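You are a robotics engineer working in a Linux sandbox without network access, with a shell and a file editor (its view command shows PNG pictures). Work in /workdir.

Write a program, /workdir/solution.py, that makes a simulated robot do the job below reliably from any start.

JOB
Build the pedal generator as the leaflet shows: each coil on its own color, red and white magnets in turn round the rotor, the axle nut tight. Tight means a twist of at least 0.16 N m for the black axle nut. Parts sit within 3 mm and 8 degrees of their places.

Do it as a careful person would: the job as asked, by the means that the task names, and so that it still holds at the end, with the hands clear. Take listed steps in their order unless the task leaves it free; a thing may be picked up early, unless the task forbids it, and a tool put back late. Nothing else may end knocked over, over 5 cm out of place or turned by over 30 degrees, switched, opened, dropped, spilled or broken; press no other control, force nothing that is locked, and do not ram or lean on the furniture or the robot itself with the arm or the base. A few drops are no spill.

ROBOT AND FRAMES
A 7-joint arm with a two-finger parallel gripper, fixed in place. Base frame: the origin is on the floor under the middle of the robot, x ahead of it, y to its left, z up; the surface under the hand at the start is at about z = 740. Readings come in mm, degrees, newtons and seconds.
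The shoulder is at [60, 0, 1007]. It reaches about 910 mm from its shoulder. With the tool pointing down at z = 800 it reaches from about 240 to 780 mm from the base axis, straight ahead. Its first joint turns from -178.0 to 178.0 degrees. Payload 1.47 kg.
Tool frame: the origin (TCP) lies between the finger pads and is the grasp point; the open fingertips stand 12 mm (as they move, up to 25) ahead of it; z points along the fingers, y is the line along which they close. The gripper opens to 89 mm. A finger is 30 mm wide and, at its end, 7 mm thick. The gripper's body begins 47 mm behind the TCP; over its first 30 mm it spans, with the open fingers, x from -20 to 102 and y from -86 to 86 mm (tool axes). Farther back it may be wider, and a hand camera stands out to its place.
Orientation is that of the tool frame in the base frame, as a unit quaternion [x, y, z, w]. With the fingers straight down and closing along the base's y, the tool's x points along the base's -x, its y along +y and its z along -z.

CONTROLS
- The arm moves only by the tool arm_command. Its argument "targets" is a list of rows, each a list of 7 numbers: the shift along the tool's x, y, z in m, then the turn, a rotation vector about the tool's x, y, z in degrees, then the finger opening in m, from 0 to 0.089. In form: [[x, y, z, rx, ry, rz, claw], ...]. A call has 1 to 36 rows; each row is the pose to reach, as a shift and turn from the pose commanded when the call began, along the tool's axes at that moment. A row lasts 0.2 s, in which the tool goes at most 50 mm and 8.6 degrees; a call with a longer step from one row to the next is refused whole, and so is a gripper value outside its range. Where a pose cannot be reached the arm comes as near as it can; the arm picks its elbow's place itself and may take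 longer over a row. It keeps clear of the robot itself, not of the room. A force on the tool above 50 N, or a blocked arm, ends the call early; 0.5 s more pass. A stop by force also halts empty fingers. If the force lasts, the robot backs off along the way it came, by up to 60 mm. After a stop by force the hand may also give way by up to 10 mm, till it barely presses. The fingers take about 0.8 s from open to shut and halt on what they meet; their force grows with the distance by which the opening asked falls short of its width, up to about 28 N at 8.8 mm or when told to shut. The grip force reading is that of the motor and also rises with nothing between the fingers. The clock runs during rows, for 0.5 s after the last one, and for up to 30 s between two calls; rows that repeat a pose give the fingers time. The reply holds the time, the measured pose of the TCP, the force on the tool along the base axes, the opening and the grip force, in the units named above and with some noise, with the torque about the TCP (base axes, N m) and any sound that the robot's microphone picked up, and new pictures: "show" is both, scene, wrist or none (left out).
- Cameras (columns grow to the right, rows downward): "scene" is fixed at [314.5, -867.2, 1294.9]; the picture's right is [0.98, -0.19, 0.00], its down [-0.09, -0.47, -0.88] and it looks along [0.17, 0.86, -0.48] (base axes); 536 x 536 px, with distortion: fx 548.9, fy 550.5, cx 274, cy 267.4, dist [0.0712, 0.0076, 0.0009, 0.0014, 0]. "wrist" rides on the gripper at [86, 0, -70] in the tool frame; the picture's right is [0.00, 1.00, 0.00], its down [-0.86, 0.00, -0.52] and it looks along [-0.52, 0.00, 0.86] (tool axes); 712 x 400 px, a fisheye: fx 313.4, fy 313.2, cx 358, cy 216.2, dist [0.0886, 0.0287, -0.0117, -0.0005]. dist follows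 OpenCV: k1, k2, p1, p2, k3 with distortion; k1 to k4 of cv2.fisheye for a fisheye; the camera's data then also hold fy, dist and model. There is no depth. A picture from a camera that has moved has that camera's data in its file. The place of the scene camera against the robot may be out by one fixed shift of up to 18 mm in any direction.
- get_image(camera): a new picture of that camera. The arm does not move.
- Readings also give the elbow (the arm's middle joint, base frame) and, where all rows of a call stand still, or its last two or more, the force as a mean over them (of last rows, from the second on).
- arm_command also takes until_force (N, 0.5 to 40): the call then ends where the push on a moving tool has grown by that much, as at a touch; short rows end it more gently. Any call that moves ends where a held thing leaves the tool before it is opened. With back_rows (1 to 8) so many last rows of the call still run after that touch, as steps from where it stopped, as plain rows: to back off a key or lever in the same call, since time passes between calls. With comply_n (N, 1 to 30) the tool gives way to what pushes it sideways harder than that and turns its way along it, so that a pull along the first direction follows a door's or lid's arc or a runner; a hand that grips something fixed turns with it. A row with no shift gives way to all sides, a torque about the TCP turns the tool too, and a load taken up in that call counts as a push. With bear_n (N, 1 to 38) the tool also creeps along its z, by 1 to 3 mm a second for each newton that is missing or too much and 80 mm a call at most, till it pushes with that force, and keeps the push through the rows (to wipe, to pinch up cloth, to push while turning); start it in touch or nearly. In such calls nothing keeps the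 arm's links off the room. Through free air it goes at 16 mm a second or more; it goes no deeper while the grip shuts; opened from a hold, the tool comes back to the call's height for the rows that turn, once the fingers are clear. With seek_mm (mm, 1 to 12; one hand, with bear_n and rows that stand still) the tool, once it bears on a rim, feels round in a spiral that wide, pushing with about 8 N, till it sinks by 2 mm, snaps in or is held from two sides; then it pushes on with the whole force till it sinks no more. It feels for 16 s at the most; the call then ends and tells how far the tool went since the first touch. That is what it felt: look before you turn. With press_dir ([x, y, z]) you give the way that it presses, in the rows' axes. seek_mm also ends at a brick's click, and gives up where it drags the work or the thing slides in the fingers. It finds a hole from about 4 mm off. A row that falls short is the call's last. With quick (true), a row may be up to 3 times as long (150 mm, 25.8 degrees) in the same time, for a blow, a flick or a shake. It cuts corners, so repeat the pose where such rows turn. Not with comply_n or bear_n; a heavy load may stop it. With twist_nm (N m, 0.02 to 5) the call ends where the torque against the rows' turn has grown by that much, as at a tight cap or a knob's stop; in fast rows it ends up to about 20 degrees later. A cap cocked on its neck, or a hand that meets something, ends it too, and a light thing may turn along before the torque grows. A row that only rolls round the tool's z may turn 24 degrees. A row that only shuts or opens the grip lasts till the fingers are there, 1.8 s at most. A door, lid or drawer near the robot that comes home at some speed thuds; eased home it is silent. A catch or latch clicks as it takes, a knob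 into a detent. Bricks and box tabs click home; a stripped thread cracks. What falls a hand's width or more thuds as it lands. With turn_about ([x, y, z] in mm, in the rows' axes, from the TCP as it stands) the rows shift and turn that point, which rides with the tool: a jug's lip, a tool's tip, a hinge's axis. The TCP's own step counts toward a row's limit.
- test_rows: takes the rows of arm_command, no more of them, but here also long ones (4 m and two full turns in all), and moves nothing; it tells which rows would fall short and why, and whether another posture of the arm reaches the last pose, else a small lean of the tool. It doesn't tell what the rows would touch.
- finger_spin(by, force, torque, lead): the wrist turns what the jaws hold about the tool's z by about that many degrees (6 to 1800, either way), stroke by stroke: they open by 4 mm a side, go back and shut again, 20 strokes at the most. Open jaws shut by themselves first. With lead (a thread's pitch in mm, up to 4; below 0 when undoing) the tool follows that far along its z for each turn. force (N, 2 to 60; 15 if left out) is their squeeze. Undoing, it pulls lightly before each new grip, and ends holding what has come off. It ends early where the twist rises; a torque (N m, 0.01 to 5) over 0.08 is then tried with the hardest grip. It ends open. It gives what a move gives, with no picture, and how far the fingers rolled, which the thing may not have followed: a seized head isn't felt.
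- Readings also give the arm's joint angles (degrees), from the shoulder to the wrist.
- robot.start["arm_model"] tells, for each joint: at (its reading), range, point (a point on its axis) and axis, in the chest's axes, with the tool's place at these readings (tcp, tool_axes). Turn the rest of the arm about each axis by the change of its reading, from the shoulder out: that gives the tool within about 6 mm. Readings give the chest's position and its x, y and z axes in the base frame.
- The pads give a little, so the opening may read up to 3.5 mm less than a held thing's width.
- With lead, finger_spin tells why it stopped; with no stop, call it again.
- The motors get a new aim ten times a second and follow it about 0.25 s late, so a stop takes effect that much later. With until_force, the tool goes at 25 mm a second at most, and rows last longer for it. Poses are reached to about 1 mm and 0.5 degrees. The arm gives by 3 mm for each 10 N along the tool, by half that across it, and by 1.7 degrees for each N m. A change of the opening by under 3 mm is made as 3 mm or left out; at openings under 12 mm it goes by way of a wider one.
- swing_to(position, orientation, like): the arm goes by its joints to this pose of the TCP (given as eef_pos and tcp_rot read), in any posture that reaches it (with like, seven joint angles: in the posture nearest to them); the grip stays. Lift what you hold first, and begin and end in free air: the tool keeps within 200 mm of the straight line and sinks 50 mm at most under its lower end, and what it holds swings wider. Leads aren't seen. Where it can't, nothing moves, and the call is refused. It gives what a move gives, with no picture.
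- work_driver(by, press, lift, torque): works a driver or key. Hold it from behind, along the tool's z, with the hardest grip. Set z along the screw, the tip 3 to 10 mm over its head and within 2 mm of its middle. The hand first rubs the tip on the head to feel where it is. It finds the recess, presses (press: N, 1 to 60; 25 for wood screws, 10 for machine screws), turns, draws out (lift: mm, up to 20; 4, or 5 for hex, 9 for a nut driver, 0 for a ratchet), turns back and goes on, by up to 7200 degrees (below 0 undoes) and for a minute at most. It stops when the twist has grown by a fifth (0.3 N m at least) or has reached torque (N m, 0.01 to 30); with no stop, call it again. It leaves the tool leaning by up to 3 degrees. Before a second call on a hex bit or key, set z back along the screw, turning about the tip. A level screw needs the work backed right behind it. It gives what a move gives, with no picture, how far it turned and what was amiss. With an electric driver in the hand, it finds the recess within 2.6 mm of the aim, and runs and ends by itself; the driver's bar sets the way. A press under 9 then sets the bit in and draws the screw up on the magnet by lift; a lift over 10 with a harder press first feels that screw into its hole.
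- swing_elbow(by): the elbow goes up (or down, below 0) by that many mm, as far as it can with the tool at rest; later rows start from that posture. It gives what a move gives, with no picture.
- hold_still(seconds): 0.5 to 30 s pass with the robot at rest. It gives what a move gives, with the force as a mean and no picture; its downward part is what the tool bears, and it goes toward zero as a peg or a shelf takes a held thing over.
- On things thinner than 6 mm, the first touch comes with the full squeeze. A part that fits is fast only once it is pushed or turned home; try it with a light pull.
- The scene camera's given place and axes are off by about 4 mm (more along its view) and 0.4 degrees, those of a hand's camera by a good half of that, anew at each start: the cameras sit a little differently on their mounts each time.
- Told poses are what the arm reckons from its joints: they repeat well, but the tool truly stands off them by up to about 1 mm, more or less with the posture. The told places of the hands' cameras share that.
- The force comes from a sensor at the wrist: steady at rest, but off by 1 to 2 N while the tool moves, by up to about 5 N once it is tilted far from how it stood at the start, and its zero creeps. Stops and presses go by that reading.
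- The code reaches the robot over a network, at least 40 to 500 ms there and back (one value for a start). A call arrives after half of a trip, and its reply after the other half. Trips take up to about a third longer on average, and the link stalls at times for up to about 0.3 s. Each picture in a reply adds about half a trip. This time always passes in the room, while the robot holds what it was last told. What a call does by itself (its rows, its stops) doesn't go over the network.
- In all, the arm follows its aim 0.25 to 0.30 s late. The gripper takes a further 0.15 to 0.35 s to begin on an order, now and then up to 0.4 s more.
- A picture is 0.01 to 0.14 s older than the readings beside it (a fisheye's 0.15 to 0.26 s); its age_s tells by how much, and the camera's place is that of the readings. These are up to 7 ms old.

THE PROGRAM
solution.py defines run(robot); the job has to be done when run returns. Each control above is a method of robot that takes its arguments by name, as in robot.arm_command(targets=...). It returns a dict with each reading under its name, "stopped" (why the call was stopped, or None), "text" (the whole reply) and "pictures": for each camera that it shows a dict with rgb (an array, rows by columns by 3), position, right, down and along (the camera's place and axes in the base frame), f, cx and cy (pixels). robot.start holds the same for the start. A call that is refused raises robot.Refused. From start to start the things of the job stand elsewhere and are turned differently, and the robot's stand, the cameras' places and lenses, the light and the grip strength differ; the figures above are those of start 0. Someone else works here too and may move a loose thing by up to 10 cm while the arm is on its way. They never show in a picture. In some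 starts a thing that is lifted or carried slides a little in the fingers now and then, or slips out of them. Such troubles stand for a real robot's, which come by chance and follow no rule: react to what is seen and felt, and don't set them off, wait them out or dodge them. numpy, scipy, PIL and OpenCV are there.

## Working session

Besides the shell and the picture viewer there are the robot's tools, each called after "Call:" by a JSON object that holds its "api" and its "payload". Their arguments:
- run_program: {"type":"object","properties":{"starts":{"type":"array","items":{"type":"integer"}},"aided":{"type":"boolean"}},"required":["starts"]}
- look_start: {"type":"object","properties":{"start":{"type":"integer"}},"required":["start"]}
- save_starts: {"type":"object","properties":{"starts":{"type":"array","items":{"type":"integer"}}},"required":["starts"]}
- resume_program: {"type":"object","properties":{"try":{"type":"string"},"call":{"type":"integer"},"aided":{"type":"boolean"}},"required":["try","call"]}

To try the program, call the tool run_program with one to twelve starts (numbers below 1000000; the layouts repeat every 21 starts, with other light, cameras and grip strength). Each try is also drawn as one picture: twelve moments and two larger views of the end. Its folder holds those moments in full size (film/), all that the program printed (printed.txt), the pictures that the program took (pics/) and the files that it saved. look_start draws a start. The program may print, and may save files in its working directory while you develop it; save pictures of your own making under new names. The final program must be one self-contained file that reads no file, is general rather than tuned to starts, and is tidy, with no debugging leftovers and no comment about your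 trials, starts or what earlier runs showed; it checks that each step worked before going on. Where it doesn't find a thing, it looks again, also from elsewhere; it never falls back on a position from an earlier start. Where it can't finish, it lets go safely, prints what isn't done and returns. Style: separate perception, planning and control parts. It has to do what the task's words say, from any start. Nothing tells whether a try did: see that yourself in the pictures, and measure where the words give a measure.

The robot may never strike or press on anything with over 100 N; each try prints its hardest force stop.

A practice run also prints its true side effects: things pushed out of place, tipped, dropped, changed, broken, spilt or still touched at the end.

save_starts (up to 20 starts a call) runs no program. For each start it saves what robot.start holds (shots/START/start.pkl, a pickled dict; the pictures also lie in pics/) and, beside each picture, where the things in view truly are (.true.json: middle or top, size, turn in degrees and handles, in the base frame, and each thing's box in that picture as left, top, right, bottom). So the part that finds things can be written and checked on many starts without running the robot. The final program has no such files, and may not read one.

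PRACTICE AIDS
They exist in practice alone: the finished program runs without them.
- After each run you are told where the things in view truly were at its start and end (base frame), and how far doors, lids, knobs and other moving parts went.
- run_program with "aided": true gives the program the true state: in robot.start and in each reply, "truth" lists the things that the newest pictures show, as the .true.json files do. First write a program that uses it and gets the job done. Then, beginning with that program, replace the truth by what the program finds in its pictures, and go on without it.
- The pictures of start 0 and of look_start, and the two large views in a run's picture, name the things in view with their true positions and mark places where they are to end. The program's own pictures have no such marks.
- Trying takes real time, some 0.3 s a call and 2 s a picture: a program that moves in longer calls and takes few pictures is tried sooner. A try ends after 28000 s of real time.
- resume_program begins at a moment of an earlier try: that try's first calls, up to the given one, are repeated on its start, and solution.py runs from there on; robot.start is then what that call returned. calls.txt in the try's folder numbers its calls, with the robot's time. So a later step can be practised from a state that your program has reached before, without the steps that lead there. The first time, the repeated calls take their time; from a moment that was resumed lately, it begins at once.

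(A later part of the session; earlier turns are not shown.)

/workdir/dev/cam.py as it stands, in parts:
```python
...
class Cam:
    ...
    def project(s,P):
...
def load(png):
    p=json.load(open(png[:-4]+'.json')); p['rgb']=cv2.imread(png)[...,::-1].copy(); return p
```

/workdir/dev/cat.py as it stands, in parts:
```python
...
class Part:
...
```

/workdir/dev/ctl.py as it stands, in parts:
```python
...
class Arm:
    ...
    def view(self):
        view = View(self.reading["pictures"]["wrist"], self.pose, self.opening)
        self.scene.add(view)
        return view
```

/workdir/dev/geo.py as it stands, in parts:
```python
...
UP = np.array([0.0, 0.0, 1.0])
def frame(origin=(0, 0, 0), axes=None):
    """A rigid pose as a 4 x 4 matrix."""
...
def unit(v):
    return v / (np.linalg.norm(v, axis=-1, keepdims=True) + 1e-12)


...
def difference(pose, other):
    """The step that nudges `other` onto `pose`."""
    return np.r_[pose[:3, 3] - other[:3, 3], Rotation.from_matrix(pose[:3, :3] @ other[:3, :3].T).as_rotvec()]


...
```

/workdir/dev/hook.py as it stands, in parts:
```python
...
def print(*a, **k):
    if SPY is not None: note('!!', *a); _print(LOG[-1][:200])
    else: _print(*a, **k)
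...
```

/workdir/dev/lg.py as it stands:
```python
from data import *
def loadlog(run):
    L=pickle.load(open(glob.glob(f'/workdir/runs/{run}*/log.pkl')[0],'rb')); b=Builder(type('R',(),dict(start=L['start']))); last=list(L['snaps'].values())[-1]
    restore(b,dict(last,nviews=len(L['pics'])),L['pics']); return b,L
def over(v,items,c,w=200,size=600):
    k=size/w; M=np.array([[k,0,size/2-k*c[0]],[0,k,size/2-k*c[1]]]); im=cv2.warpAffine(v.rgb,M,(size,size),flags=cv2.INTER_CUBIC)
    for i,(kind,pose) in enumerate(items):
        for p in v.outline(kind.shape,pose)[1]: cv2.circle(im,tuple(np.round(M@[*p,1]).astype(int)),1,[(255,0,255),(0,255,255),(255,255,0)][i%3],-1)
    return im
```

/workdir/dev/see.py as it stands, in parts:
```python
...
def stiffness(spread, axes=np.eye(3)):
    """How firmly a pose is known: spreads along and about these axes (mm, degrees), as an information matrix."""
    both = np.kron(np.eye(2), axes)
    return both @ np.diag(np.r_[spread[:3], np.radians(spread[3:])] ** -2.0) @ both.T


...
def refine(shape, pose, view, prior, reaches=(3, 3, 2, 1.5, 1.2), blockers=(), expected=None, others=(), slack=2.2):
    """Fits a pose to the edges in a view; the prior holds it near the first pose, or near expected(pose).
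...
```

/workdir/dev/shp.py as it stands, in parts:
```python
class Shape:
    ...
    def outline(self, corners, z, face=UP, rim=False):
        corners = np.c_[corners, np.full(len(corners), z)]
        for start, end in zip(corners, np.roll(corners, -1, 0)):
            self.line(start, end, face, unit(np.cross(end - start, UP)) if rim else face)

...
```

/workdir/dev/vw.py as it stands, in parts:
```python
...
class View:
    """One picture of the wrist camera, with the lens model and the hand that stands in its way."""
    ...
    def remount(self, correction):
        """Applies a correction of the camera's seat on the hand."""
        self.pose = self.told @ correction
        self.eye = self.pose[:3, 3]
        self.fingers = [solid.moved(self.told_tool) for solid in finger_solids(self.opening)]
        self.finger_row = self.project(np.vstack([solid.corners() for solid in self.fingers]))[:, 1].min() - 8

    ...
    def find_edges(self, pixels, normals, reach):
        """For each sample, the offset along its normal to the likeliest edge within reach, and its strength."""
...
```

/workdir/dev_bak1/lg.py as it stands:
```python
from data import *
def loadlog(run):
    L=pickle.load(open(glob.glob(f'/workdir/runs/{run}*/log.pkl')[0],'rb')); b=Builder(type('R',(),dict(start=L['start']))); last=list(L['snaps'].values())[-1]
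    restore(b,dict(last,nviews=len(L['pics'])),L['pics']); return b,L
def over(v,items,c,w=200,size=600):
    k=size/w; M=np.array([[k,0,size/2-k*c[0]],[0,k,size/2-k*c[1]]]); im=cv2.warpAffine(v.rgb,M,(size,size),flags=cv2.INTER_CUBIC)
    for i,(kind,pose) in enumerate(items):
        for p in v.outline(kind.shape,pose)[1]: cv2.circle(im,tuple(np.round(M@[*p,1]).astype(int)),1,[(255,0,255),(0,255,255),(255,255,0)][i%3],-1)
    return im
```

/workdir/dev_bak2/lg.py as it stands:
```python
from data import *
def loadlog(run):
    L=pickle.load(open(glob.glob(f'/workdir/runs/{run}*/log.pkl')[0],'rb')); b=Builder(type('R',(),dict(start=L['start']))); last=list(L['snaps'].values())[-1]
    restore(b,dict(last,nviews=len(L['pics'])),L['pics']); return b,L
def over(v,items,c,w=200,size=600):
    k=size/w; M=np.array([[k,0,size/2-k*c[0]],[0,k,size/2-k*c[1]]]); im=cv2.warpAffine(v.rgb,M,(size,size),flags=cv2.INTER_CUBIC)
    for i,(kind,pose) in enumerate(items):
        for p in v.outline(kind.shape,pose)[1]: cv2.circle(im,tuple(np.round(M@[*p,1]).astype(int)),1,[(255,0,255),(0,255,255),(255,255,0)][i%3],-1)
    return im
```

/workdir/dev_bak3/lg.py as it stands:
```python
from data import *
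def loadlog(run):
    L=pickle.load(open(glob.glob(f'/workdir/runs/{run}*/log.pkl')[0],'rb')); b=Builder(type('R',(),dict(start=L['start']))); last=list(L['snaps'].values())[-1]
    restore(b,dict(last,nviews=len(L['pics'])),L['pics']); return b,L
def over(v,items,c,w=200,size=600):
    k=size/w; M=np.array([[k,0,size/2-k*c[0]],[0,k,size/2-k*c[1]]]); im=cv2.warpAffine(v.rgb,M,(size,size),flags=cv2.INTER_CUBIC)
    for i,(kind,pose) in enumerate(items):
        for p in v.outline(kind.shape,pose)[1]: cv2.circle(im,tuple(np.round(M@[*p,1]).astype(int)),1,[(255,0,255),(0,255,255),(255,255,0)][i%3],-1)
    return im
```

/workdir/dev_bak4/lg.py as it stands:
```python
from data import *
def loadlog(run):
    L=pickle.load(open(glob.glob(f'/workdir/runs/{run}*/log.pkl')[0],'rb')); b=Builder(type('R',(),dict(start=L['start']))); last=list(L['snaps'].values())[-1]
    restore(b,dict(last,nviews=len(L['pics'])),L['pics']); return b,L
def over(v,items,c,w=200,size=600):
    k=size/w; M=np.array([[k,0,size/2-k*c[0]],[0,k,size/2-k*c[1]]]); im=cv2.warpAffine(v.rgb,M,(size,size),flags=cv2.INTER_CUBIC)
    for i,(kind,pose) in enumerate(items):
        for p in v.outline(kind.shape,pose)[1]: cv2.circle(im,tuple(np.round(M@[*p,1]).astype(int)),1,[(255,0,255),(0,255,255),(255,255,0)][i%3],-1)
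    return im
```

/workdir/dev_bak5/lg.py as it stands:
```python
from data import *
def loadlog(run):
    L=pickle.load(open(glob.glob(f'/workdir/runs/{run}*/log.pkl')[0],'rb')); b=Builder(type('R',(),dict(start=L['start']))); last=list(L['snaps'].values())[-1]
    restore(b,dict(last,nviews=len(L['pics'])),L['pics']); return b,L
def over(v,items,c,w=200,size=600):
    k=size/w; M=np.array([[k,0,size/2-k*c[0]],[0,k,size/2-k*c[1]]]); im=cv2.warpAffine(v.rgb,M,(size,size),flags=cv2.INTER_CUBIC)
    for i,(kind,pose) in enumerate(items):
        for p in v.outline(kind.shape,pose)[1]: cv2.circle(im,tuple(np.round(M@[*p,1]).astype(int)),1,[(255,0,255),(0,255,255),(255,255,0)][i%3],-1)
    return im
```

View /workdir/dev/films0.png

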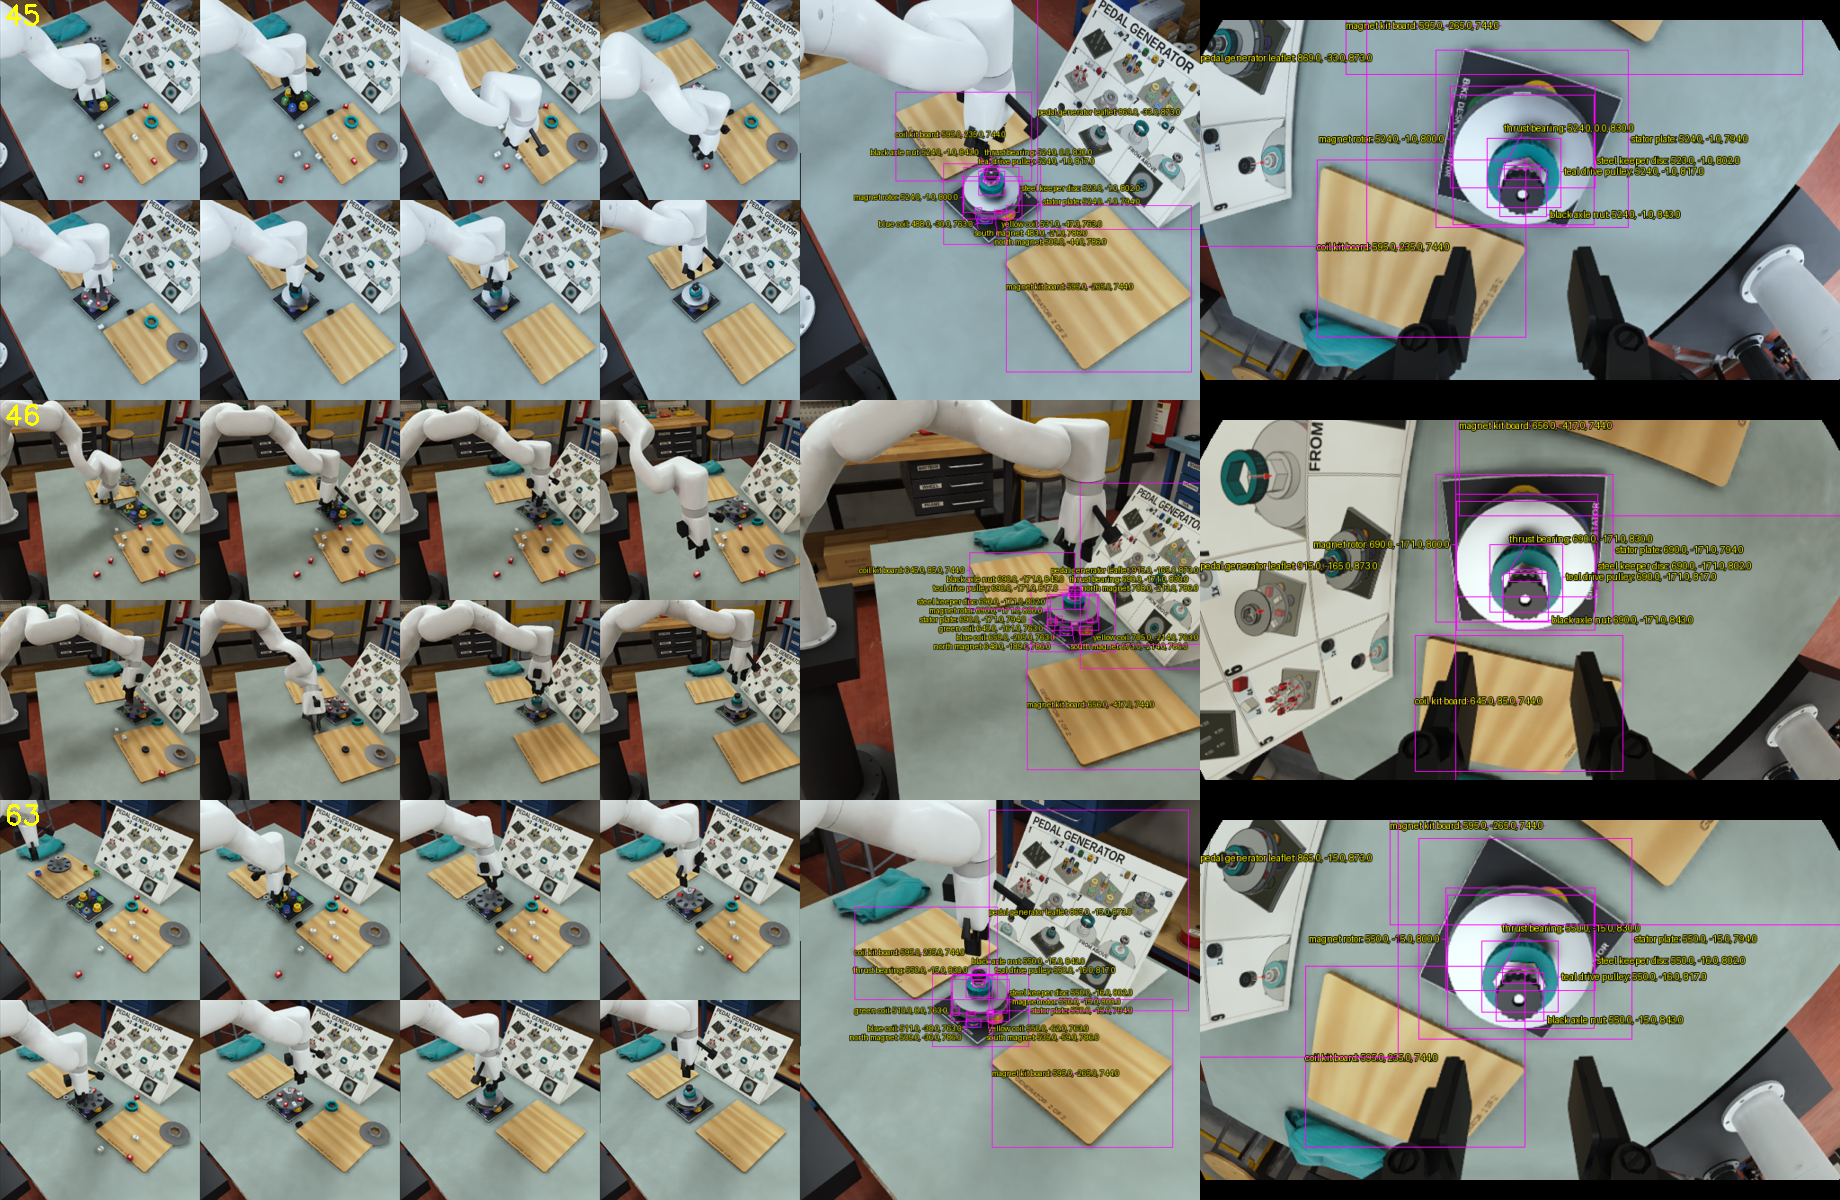

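```bash
cd /workdir; python3 - <<'E'
import cv2,numpy as np
im=np.vstack([cv2.imread(f'dev/films{k}.png') for k in (1,2)]); cv2.imwrite('dev/films0.png',cv2.resize(im,None,fx=0.7,fy=0.7,interpolation=cv2.INTER_AREA))
E
for s in 72 75 78 80; do python3 dev/brief.py 043_start$s | egrep -v "wall|rotor \[|stator \[|grip .*False|fallen\?|at pick|refit|spin|STOP|move None" | cut -c1-140 | head -60; done
```

```text
/workdir/runs/043_start72/notes.txt
[] 9 23 found cover [ 654.09 -438.66 753.5 ] tilt 0 score 0.44
[] 9 23 found green coil [454.17 172.63 754.45] tilt 20 score 0.49
[] 9 23 found white magnet [ 310.03 -343.04 748.5 ] tilt 0 score 0.45
[1] 25 75 !! Trying again: the fingers have not closed on the blue coil as they should.
[1] 29 84 found blue coil [516.94 200.43 758. ] tilt 0 score 0.62
[3] 59 149 down True [-0.48 0.2 16.65 -0.07 -0.04 -0.16] [ 0.4 0.1 -0.2] [-0.02 0.04 0. ]
[4] 73 179 swing [ 0.8 -10.8 2.4 121.5 0.6 69.4 9.5] None
[4] 77 186 down True [-0.06 -0.46 8.53 -0.13 -0.24 -0. ] [-0.3 0.3 0.3] [-0.04 -0.05 0.01]
[4] 81 193 down True [ 0.31 -0.23 15.22 -0.07 -0.02 -0. ] [ 0.3 0. -0.6] [-0.01 0.04 0.01]
[4] 82 195 slide -2.2 tilt -9.3 gain 0.12
[4] 82 195 in hand [-0.14 0.27 -0.16 0.03 0.3 -0. ] 0.24 1.00
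[4] 85 200 down True [-0.69 0.15 11.17 0.13 -0.13 -0. ] [-1.1 1. 1.5] [-0.05 -0.01 -0.01]
[4] 86 202 slide -2.5 tilt -9.3 gain 0.13
[4] 86 202 in hand [-0.18 0.13 -0.09 0. 0.13 0.01] 0.22 1.00
[4] 89 207 down True [-0.57 0.06 11.15 0.1 -0.14 0.11] [-2.5 1.2 2.3] [ 0.02 -0.06 0. ]
[4] 90 209 slide -2.6 tilt -9.5 gain 0.12
[4] 90 209 in hand [-0.07 -0.04 -0.04 0. -0.03 -0. ] 0.23 1.00
[4] 93 215 down True [-0.68 0.1 11.09 -0.02 -0.21 -0. ] [-2.1 1.4 1.6] [ 0. -0.05 0. ]
[4] 94 217 slide -2.6 tilt -9.9 gain 0.15
[4] 96 221 set down True [ 0.73 -0.5 2.63]
[4] 98 224 !! Trying again: the blue coil doesn't go into its place.
[8] 158 355 dip 3.6 False
[10] 177 401 slide 4.5 tilt 0.1 gain 0.07
[10] 177 401 in hand [ 0.02 -0.43 4.47 -0.06 0.14 0.31] 0.43 1.00
[10] 180 407 dip 3.4 False
[10] 181 410 down False [ 0.6 1.02 2.13 0.35 -0.1 -0.07] [-1.7 1.7 6.8] [-0.02 0.13 0. ]
[14] 244 556 dip 4.1 False
[16] 264 603 slide -3.1 tilt 0.4 gain 0.17
[16] 264 603 in hand [ 1.09 -0.75 -2.95 0.1 0.36 0.11] 0.43 0.91
[16] 266 606 set down True [ 0.39 -0.5 2.95]
[16] 273 622 in hand [-0.47 0.47 -1.53 -0.41 0.69 0.18] 0.39 0.90
[16] 279 635 down True [ 0.88 0.82 30.3 -0.31 -0.32 -0.24] [-0.1 -0.5 -1.6] [-0.09 0.02 0.01]
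[16] 280 637 in hand [-0.09 0.06 -0.16 -0.02 -2.38 -0.21] 0.41 0.91
[16] 283 643 dip 3.3 True
[16] 288 655 seated [-0.3 0.04 0.97 0.23 -0.18 0.03] 0.38 0.62
[17] 294 671 in hand [-1.56 -0.67 -0.68 -0.09 -0.1 0.05] 0.57 1.00
[17] 297 677 dip 3.4 True
[17] 300 684 down True [-1.8 -4.66 16.48 0.07 0.15 -0.58] [0. 0.1 0.1] [-0.07 -0.03 0. ]
[17] 304 692 dip 3.4 True
[18] 320 723 seated [ 0.04 -0.03 -0.46 0.01 0.05 -0.01] 0.32 0.48
[18] 320 723 !! Trying again: the bearing isn't seen in its place.
[18] 323 731 seated [ 0.03 0.05 -0.74 -0.05 -0.02 -0. ] 0.38 0.49
[18] 323 731 seated [ 0.03 -0.05 -0.1 0.02 0.04 -0. ] 0.31 0.48
[18] 323 731 seated [-0. -0.04 -1.4 0.03 -0.03 0.01] 0.39 0.48
[19] 331 748 down True [-0.18 -0.31 11.05 -0.05 0.26 -0. ] [-0.4 0.1 -0.5] [-0.04 -0.02 0.01]
[19] 333 756 centre [1.58 1.04 0. ] 870.4
[19] 339 910 twist True [ 0.06 -0.12 -0.03] 28.8
/workdir/runs/043_start75/notes.txt
[] 9 22 found blue coil [ 606.1 -191.02 758. ] tilt 0 score 0.49
[] 9 22 found sleeve [ 598.32 -533.7 751. ] tilt 90 score 0.46
[4] 64 156 down True [ 0.17 0.16 16.28 0.14 -0.03 -0.11] [-0.3 0.2 -0.9] [ 0.04 -0.02 0.02]
[12] 183 404 dip 3.5 False
[14] 203 450 slide 1.8 tilt 1.3 gain 0.09
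[14] 209 464 swing [-81.8 -11. -3.6 121.6 -0.6 69.3 -98. ] None
[14] 219 491 set down True [-0.57 0.23 -2.28]
[15] 237 537 slide 2.1 tilt 5.9 gain 0.08
[15] 237 537 in hand [ 0.12 -0.48 0.04 -0.03 0.17 -0.47] 0.22 1.00
[15] 239 540 set down True [-0.62 0.09 4.06]
[15] 246 556 slide 2.9 tilt 0.9 gain 0.08
[16] 266 602 slide -2.6 tilt 0.4 gain 0.16
[16] 266 602 in hand [ 1.3 0.4 -2.31 -0.13 0.44 0. ] 0.46 0.82
[16] 268 605 set down True [-0.72 -0.23 2.42]
[16] 275 620 in hand [-0.26 0.01 -2.47 -0.13 0.19 -0.09] 0.50 0.90
[16] 278 625 dip 4.2 True
[17] 300 672 dip 3.5 True
[19] 323 716 down False [-0.15 -0.52 10.62 -0.08 0.06 -0. ] [-0.7 1.2 2.7] [0.01 0.09 0. ]
[19] 325 724 centre [-2.3 0.63 0. ] 870.8
[19] 328 788 !! Trying again: the nut doesn't come tight.
[19] 340 845 found nut [ 427.76 -533.58 845.4 ] tilt 1 score 0.42
[19] 345 862 centre [ 1.52 -1.86 0. ] 867.0
[19] 349 937 twist True [-0.03 0. -0.02] 28.9
/workdir/runs/043_start78/notes.txt
[] 9 22 found cover [ 704.85 -420.76 753.5 ] tilt 0 score 0.49
[] 9 22 found red magnet [ 470.36 -320.04 756.5 ] tilt 0 score 0.49
[5] 72 153 down True [-0.17 -0.39 16.46 -0.05 -0.11 -0.11] [-1.4 -0.1 1.1] [ 0.01 -0.1 -0.02]
[5] 76 159 down True [-1.01 -0.32 3.33 -0.05 -0.13 -0.11] [-3.7 -1.1 1.4] [-0.05 -0.34 -0.08]
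[5] 80 166 down True [ 0.08 -0.28 15.35 -0.19 -0.2 -0.11] [ 0. -0.3 -0.7] [0.04 0.01 0. ]
[5] 84 172 down True [-0.11 -0.18 15.3 -0.13 -0.42 -0.11] [-2.1 0.2 0.7] [-0.01 -0.16 -0.02]
[5] 85 174 in hand [-0.15 -0.18 -0.11 0. 0.14 0. ] 0.24 1.00
[5] 88 179 down True [-0.75 -0.26 7.41 -0.02 -0.2 -0.23] [-2.1 -0.2 0. ] [-0.07 -0.03 -0.02]
[5] 93 189 !! Trying again: the green coil doesn't go into its place.
[5] 98 199 slide 3.6 tilt 0.7 gain 0.21
[5] 98 199 in hand [-0.25 -0.14 3.56 -0.04 0.7 0.01] 0.53 1.00
[8] 143 290 dip -0.0 True
[9] 155 311 dip 0.0 True
[10] 167 336 dip 4.0 False
[11] 178 372 slide 7.2 tilt -3.3 gain 0.05
[11] 178 372 in hand [ 1.95 0.24 6.88 0.05 -3.28 0.14] 0.11 1.00
[11] 180 376 set down False [-0.17 0.24 -4.61]
[11] 188 396 in hand [-0.24 -0.35 -0.13 -0.07 0.28 -0.07] 0.19 1.00
[11] 197 416 slide 1.5 tilt 2.4 gain 0.08
[12] 212 444 dip 4.0 False
[13] 224 467 dip 4.5 False
[14] 238 499 swing [-38.8 -10.8 -1.2 121.5 0.1 69.5 68.8] None
[14] 246 516 dip 3.7 False
[15] 252 533 swing [-26. -10.9 -0.5 121.5 -0.3 69.3 -7.2] None
[15] 279 590 dip 3.6 False
[16] 287 609 slide -2.9 tilt -0.1 gain 0.13
[16] 287 609 in hand [ 0.16 -0.38 -1.97 0.21 -0.25 -0.04] 0.35 0.89
[16] 299 632 dip 3.3 True
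[16] 302 640 down False [-1.89 -0.04 0.14 0.31 -0.01 -0.07] [1.6 1.1 2.1] [ 0.1 -0.03 0.01]
[17] 313 661 dip 3.7 True
[18] 330 694 seated [-0. 0.03 0.21 -0.02 -0.01 -0.01] 0.34 0.48
[19] 348 730 down False [-0.3 -0.46 9.47 0.15 0.15 -0. ] [-0.4 -0.5 0.3] [ 0.09 -0.07 0.01]
[19] 350 738 centre [-0.87 0.28 0. ] 871.8
[19] 356 890 twist True [ 0.01 -0.02 -0.04] 29.3
/workdir/runs/043_start80/notes.txt
[1] 25 70 !! Trying again: the fingers have not closed on the blue coil as they should.
[1] 29 80 found blue coil [521.45 114.2 758. ] tilt 0 score 0.70
[10] 135 308 dip 4.2 False
[11] 143 325 in hand [-0.41 0.65 -0.08 0.05 0.43 -0.11] 0.23 1.00
[12] 154 350 slide 6.0 tilt 0.6 gain 0.03
[12] 154 350 in hand [-0. 0.36 5.97 0.01 0.63 0.19] 0.42 1.00
[12] 157 356 dip 4.4 False
[12] 158 358 down False [ 2.05 -1.56 0.84 -0.2 -0.4 0.04] [ 0.3 -0.6 4.6] [-0.06 -0.09 -0.04]
[12] 160 362 seated [ 0.01 0.04 2.15 -0.02 0. -0.04] 0.14 0.79
[12] 160 362 !! Trying again: the red magnet isn't seen in its place.
[12] 164 371 seated [ 0.04 -0.04 0.41 0.03 0.03 -0. ] 0.17 1.00
[12] 164 371 seated [ 0.02 -0.07 -0.24 0.05 0.01 -0.33] 0.22 0.61
[12] 164 371 seated [-0.08 -0.03 2.26 0.02 -0.06 0.14] 0.29 0.67
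[12] 173 400 found red magnet [ 508.53 -157.85 788.52] tilt 39 score 0.44
[12] 180 440 set down True [ 0.24 -0.39 4.44]
[12] 184 449 swing [-36. -10.9 -1.1 121.5 -0.3 69.4 -29.6] None
[12] 189 460 slide 6.4 tilt -0.2 gain 0.02
[12] 189 460 in hand [ 0.07 0.05 6.38 -0. -0.21 0.04] 0.40 1.00
[12] 192 466 dip 4.3 False
[12] 193 469 down False [ 1.66 -1.98 0.63 -0.35 -0.3 -0.14] [ 0.4 -0.7 3.8] [-0.04 -0.05 -0.01]
[12] 195 472 seated [-0.04 0.03 0.83 -0.02 -0.03 -0.05] 0.14 0.74
[12] 195 472 !! Trying again: the red magnet isn't seen in its place.
[12] 199 480 seated [-0. 0.02 0.34 -0.01 -0. -0.12] 0.13 1.00
[12] 199 480 seated [ 0.01 -0.04 -0.12 0.03 0. -0.18] 0.25 0.61
[12] 199 480 seated [-0.02 -0.03 1.71 0.03 -0.01 0.18] 0.27 0.67
[12] 208 511 found red magnet [ 507.73 -157.31 788.57] tilt 48 score 0.49
[12] 213 546 slide 1.5 tilt 9.1 gain 0.11
[12] 215 550 set down True [0.59 0.12 2.35]
[13] 233 590 slide -0.2 tilt 3.5 gain 0.09
[13] 236 595 dip 3.6 False
[15] 256 639 in hand [-0.44 0.72 -0.1 0.02 0.62 0.35] 0.24 1.00
[16] 267 667 slide -2.4 tilt -0.1 gain 0.13
[16] 276 687 in hand [-0.15 -0. -1.72 -0.33 0.37 0.09] 0.55 0.91
[16] 283 703 down True [ 2.63 -1.69 30.63 0.13 0. -0.08] [-0.4 0.3 -2.4] [-0.02 -0.05 0. ]
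[16] 284 705 in hand [-0.81 0.03 0.01 0.2 -4.43 0.64] 0.53 0.91
[16] 290 720 down True [-0.2 1.52 29.76 -0.26 -0.08 0.01] [-0.5 0. -2.7] [-0.02 -0.07 0.01]
[16] 294 729 dip 3.3 True
[16] 297 737 down True [-1.46 2.66 0.64 0.03 0.08 -0.32] [-1. -1.2 -2.9] [-0.01 -0.06 0. ]
[17] 316 779 dip 3.3 True
[18] 332 812 seated [ 0.06 -0.03 -0.7 0.05 0.06 -0.04] 0.33 0.48
[19] 340 828 down True [ 0.19 -0.35 10.4 0.03 0.02 0. ] [-0.3 -0.2 -0.4] [ 0.02 -0.03 -0.01]
[19] 342 836 centre [1.16 0.29 0. ] 871.6
[19] 348 991 twist True [ 0. -0.07 -0.05] 28.8
```

View /workdir/dev/films0.png

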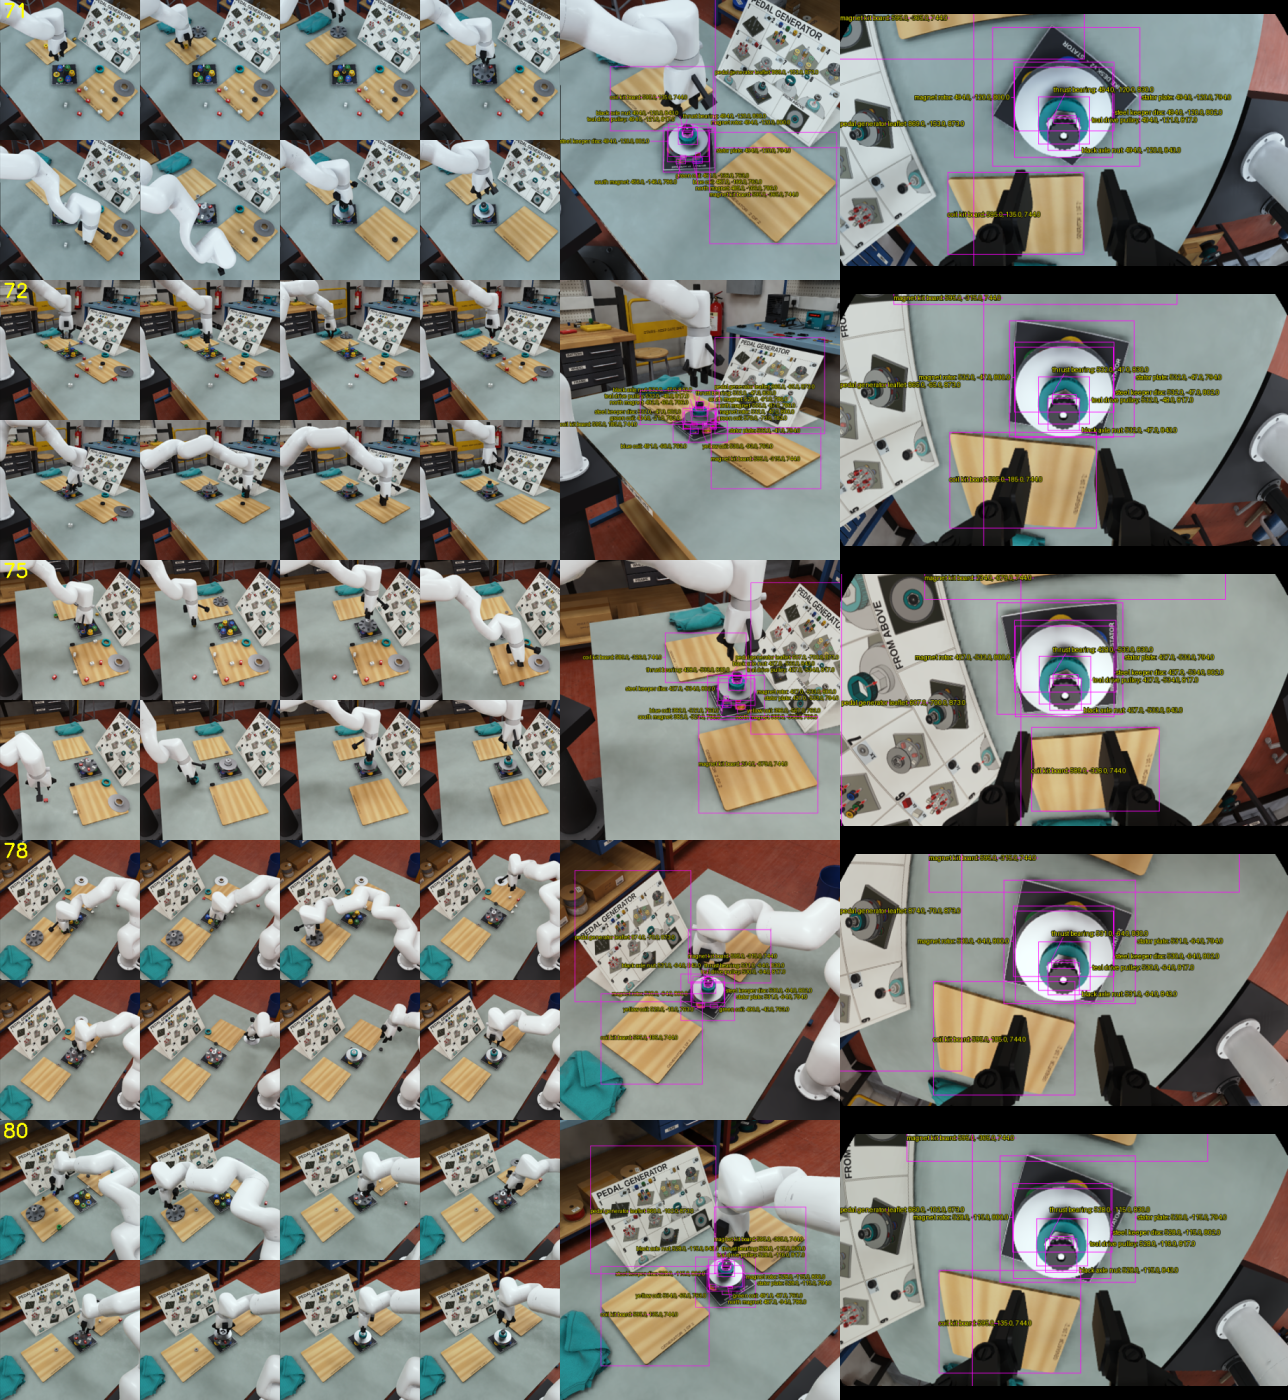

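```bash
cd /workdir/dev; cat > t31.py <<'E'
from lg import *
# collects in-hand views of all logged full runs
out=[]
for f in sorted(glob.glob('/workdir/runs/04[3-9]*/log.pkl')):
    L=pickle.load(open(f,'rb')); corr=list(L['snaps'].values())[-1]['corr']
    for k,name,before,after,true in L['hands']:
        p=L['pics'][k]; out.append(dict(run=f.split('start')[1].split('/')[0],k=k,name=name,before=before,after=after,pic=p,corr=corr))
print(len(out)); pickle.dump(out,open('/tmp/hands.pkl','wb'))
ims=[]
for h in out:
    d=difference(h['after'],h['before'])
    if 'magnet' in h['name'] and np.linalg.norm(d[:3])>3:
        v=View(*h['pic']); v.remount(h['corr']); kind=KINDS[h['name']]; c=v.project(Part(kind,h['before']).centre)
        a=over(v,[],c,110,260); b=over(v,[(kind,h['before']),(kind,h['after'])],c,110,260)
        cv2.putText(a,'%s %d %.1f'%(h['run'],h['k'],d[2]),(2,14),0,0.5,(255,255,0),1); ims.append(np.vstack([a,b]))
while len(ims)%5: ims.append(0*ims[0])
cv2.imwrite('three.png',np.vstack([np.hstack(ims[i:i+5]) for i in range(0,len(ims),5)])[...,::-1])
E
python3 t31.py; grep -n "def held_pose" -A16 see.py; grep -A22 "== 19" ../runs/043_start75/notes.txt | cut -c1-170; grep -c slide ../runs/043*/notes.txt
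```

```text
229
201:def held_pose(kind, expected, view, blockers):
202-    """The pose of a part in the fingers: about as it was taken, unless the view shows that it has slid down."""
203-    closing = view.told_tool[:3, 1]
204-    down = unit(closing * closing[2] - UP)
205-    axes, reaches = np.c_[np.cross(closing, down), closing, down], (5, 4, 3, 2, 1.5, 1.2)
206-    firm = refine(kind.shape, expected, view, stiffness((0.8, 1, 0.6, 0.5, 1.5, 1.5), axes), reaches, blockers)
207-    loose = stiffness((0.8, 1, 5, 0.5, 6, 1.5), axes)
208-    slid = [refine(kind.shape, frame(way * down) @ expected, view, loose, reaches, blockers) for way in (0, 2.5, 5, 7.5)]
209-    fits = [(agreement(view, kind, pose, blockers, False)[0], pose) for pose in slid]
210-    score, pose = max(fits, key=lambda fit: fit[0])
211-    gain, slide = score - agreement(view, kind, firm, blockers, False)[0], difference(pose, expected)[:3] @ down
212-    note("    slide %.1f tilt %.1f gain %.2f" % (slide, np.degrees(difference(pose, expected)[3:] @ closing), gain))
213-    return pose if gain > 0.15 or (gain > 0 and slide > 3.6) else firm
214-
215-
216-def camera_correction(sightings):
217-    """The change of the camera's seat on the hand with which these sightings (view, pose) of the stator agree best."""
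315 700 == 19
315 700 nut
316 704 refit nut [ 0.23  2.33 -0.21] tilt 35>34 score 0.33 1.00
318 708   at pick [-0.08 -0.46 -0.31  0.12 -0.01  0.15] [-55.4  29.6  -4.  116.3 -55.1  39.2 -58.6]
319 709   grip 29.9 28.0 [ 0.   0.4 -0.4] [-0.06  0.04  0.03] straight True
320 713     slide -0.8 tilt 0.2 gain 0.00
320 713   in hand [-0.52  0.24 -0.31  0.02  0.15 -0.  ] 0.30 1.00
320 713   stator [ 0.61  0.68 -0.07] 0.78 0.95 1
323 716   down False [-0.15 -0.52 10.62 -0.08  0.06 -0.  ] [-0.7  1.2  2.7] [0.01 0.09 0.  ]
325 724   centre [-2.3   0.63  0.  ] 870.8
326 724   move None [ 0.6   0.17 -3.3   0.36  0.2  -0.  ] [-35.8  44.6 -29.4  74.2  22.   67.1 123.3]
327 786   spin [ 428.9 -533.8  866.5] : 940.0 strokes: 6
328 788 !! Trying again: the nut doesn't come tight.
331 795   stator [-0.58 -0.99  0.05] 0.78 1.00 1
331 795   fallen? [ 427.76 -533.58  845.4 ] tilt 1 score 0.42
331 795   fallen? [ 427.79 -533.61  845.38] tilt 1 score 0.41
331 795   fallen? [ 427.73 -533.6   845.37] tilt 1 score 0.41
331 795   fallen? [ 427.69 -533.59  845.41] tilt 1 score 0.41
331 795   fallen? [ 427.77 -533.59  845.43] tilt 1 score 0.41
331 795   fallen? [ 427.76 -533.59  845.37] tilt 1 score 0.41
340 845   found nut [ 427.76 -533.58  845.4 ] tilt 1 score 0.42
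341 854 refit nut [-1.    1.42 -0.1 ] tilt 1>0 score 0.37 1.00
343 858   at pick [-0.16 -0.14 -0.36 -0.19  0.12  0.07] [-45.2  41.  -14.7  76.2  10.4  64.1   1.5]
../runs/043_start45/notes.txt:26
../runs/043_start46/notes.txt:30
../runs/043_start63/notes.txt:23
../runs/043_start71/notes.txt:25
../runs/043_start72/notes.txt:33
../runs/043_start75/notes.txt:30
../runs/043_start78/notes.txt:34
../runs/043_start80/notes.txt:28
```

View /workdir/dev/three.png

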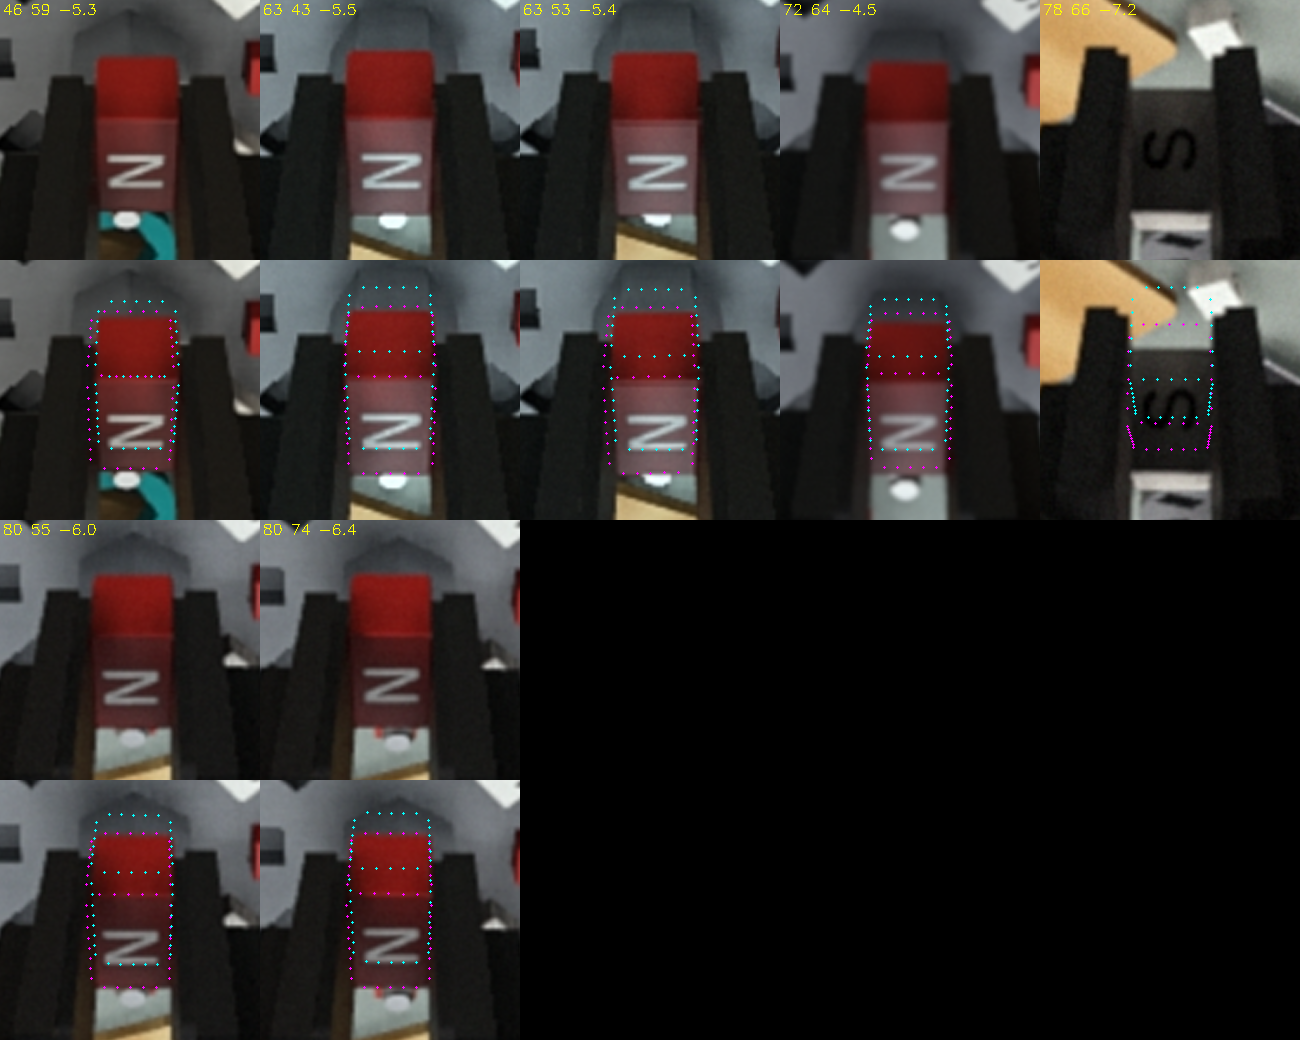

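```bash
cd /workdir/dev; cat > t32.py <<'E'
from lg import *
H=pickle.load(open('/tmp/hands.pkl','rb'))
def cross(view,kind,pose):
    points,pixels,normals=view.outline(kind.shape,pose)
    if len(points)<8: return np.zeros(3)
    offsets,strengths=view.find_edges(pixels,normals,1.5)
    w=normals[:,1]**2
    return np.array([np.mean(strengths*np.exp(-(offsets/0.9)**2)), np.average(strengths*np.exp(-(offsets/0.9)**2),weights=w+1e-6), np.average(strengths*np.exp(-(offsets/1.4)**2),weights=w+1e-6)])
R=[]
for h in H:
    v=View(*h['pic']); v.remount(h['corr']); kind=KINDS[h['name']]
    closing=v.told_tool[:3,1]; down=unit(closing*closing[2]-UP); axes,reaches=np.c_[np.cross(closing,down),closing,down],(5,4,3,2,1.5,1.2)
    for off in (0,3,5,7):
        e=frame(-off*down)@h['before']
        firm=refine(kind.shape,e,v,stiffness((0.8,1,0.6,0.5,1.5,1.5),axes),reaches)
        slid=[refine(kind.shape,frame(w*down)@e,v,stiffness((0.8,1,5,0.5,6,1.5),axes),reaches) for w in (0,2.5,5,7.5)]
        P=[firm]+slid; c=lambda p:Part(kind,p).centre
        R.append(dict(run=h['run'],k=h['k'],name=h['name'],off=off,S=np.array([cross(v,kind,p) for p in P]),slide=np.array([difference(p,e)[:3]@down for p in P]),
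            err=np.array([(c(p)-c(h['before']))@down for p in P]),tilt=np.array([np.degrees(difference(p,e)[3:]@closing) for p in P])))
pickle.dump(R,open('/tmp/R.pkl','wb'))
E
time python3 t32.py; cat > t33.py <<'E'
import pickle,numpy as np
R=pickle.load(open('/tmp/R.pkl','rb'))
def ev(col,g1,g2,sl,show=False):
    out={}
    for r in R:
        k=1+r['S'][1:,col].argmax(); gain=r['S'][k,col]-r['S'][0,col]; take=gain>g1 or (gain>g2 and r['slide'][k]>sl); j=k if take else 0
        bad=abs(r['err'][j])>2.2 or abs(r['tilt'][j])>5
        out.setdefault(r['off'],[]).append(bad)
        if show and r['off']==0 and (take or gain>g2): print('  ',r['run'],r['k'],r['name'],'take',take,'err %.1f tilt %.1f firm %.2f gain %.2f'%(r['err'][k],r['tilt'][k],r['S'][0,col],gain))
    print(col,g1,g2,sl,{o:int(sum(b)) for o,b in out.items()})
if __name__=='__main__':
    ev(0,.15,0,3.6)
    for col in (0,1,2):
        for g1,g2 in ((.15,0),(.15,.05),(.15,.1),(.2,.05),(.2,.1),(.25,.1)): ev(col,g1,g2,3.6)
    ev(2,.2,.1,3.6,True)
E
python3 t33.py
```

```text
0 0.15 0 3.6 {0: 15, 3: 98, 5: 37, 7: 27}
0 0.15 0 3.6 {0: 15, 3: 98, 5: 37, 7: 27}
0 0.15 0.05 3.6 {0: 12, 3: 98, 5: 37, 7: 27}
0 0.15 0.1 3.6 {0: 8, 3: 99, 5: 39, 7: 28}
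0 0.2 0.05 3.6 {0: 8, 3: 126, 5: 41, 7: 27}
0 0.2 0.1 3.6 {0: 4, 3: 127, 5: 43, 7: 28}
0 0.25 0.1 3.6 {0: 1, 3: 146, 5: 45, 7: 28}
1 0.15 0 3.6 {0: 14, 3: 74, 5: 36, 7: 34}
1 0.15 0.05 3.6 {0: 13, 3: 74, 5: 36, 7: 34}
1 0.15 0.1 3.6 {0: 13, 3: 74, 5: 36, 7: 34}
1 0.2 0.05 3.6 {0: 8, 3: 89, 5: 41, 7: 34}
1 0.2 0.1 3.6 {0: 8, 3: 89, 5: 41, 7: 34}
1 0.25 0.1 3.6 {0: 3, 3: 115, 5: 42, 7: 34}
2 0.15 0 3.6 {0: 15, 3: 75, 5: 35, 7: 31}
2 0.15 0.05 3.6 {0: 15, 3: 75, 5: 36, 7: 31}
2 0.15 0.1 3.6 {0: 14, 3: 76, 5: 36, 7: 31}
2 0.2 0.05 3.6 {0: 10, 3: 92, 5: 39, 7: 31}
2 0.2 0.1 3.6 {0: 9, 3: 93, 5: 39, 7: 31}
2 0.25 0.1 3.6 {0: 2, 3: 121, 5: 40, 7: 31}
   45 28 green coil take True err -3.8 tilt -5.2 firm 0.17 gain 0.25
   45 57 white magnet take True err -4.2 tilt -1.4 firm 0.17 gain 0.22
   45 84 cover take True err -3.7 tilt 0.0 firm 0.29 gain 0.25
   45 95 bearing take False err -3.0 tilt -2.1 firm 0.40 gain 0.14
   45 115 nut take False err -3.0 tilt -1.0 firm 0.28 gain 0.19
   46 61 red magnet take False err -0.3 tilt 1.7 firm 0.35 gain 0.11
   63 50 red magnet take False err 0.2 tilt -9.7 firm 0.30 gain 0.19
   63 65 red magnet take False err 0.7 tilt 2.0 firm 0.62 gain 0.10
   71 29 sleeve take False err 0.8 tilt 4.6 firm 0.45 gain 0.10
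   71 66 red magnet take True err -2.2 tilt 3.6 firm 0.06 gain 0.50
   72 32 blue coil take True err -0.8 tilt -11.5 firm 0.36 gain 0.22
   72 34 blue coil take False err -1.0 tilt -11.6 firm 0.36 gain 0.18
   72 36 blue coil take True err -0.7 tilt -12.1 firm 0.35 gain 0.21
   72 38 blue coil take True err -0.7 tilt -12.8 firm 0.36 gain 0.25
   72 56 red magnet take False err -2.3 tilt -1.5 firm 0.35 gain 0.12
   72 95 cover take False err -3.1 tilt 0.4 firm 0.40 gain 0.14
   75 63 red magnet take False err -2.5 tilt -5.2 firm 0.41 gain 0.18
   75 88 white magnet take False err 2.1 tilt 5.9 firm 0.19 gain 0.16
   75 98 cover take False err -2.6 tilt 0.4 firm 0.34 gain 0.13
   78 31 green coil take False err 0.3 tilt -2.5 firm 0.48 gain 0.10
   78 35 green coil take False err 0.3 tilt -3.2 firm 0.46 gain 0.12
   78 38 green coil take True err 3.6 tilt 0.7 firm 0.45 gain 0.21
   78 66 white magnet take True err 7.0 tilt -3.3 firm 0.12 gain 0.18
   78 73 white magnet take False err 1.5 tilt 2.4 firm 0.47 gain 0.15
   80 90 red magnet take False err 1.6 tilt 9.1 firm 0.34 gain 0.11
   80 97 white magnet take False err -0.2 tilt 3.5 firm 0.51 gain 0.19
2 0.2 0.1 3.6 {0: 9, 3: 93, 5: 39, 7: 31}
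real	0m36.695s
user	0m35.821s
sys	0m0.714s
```

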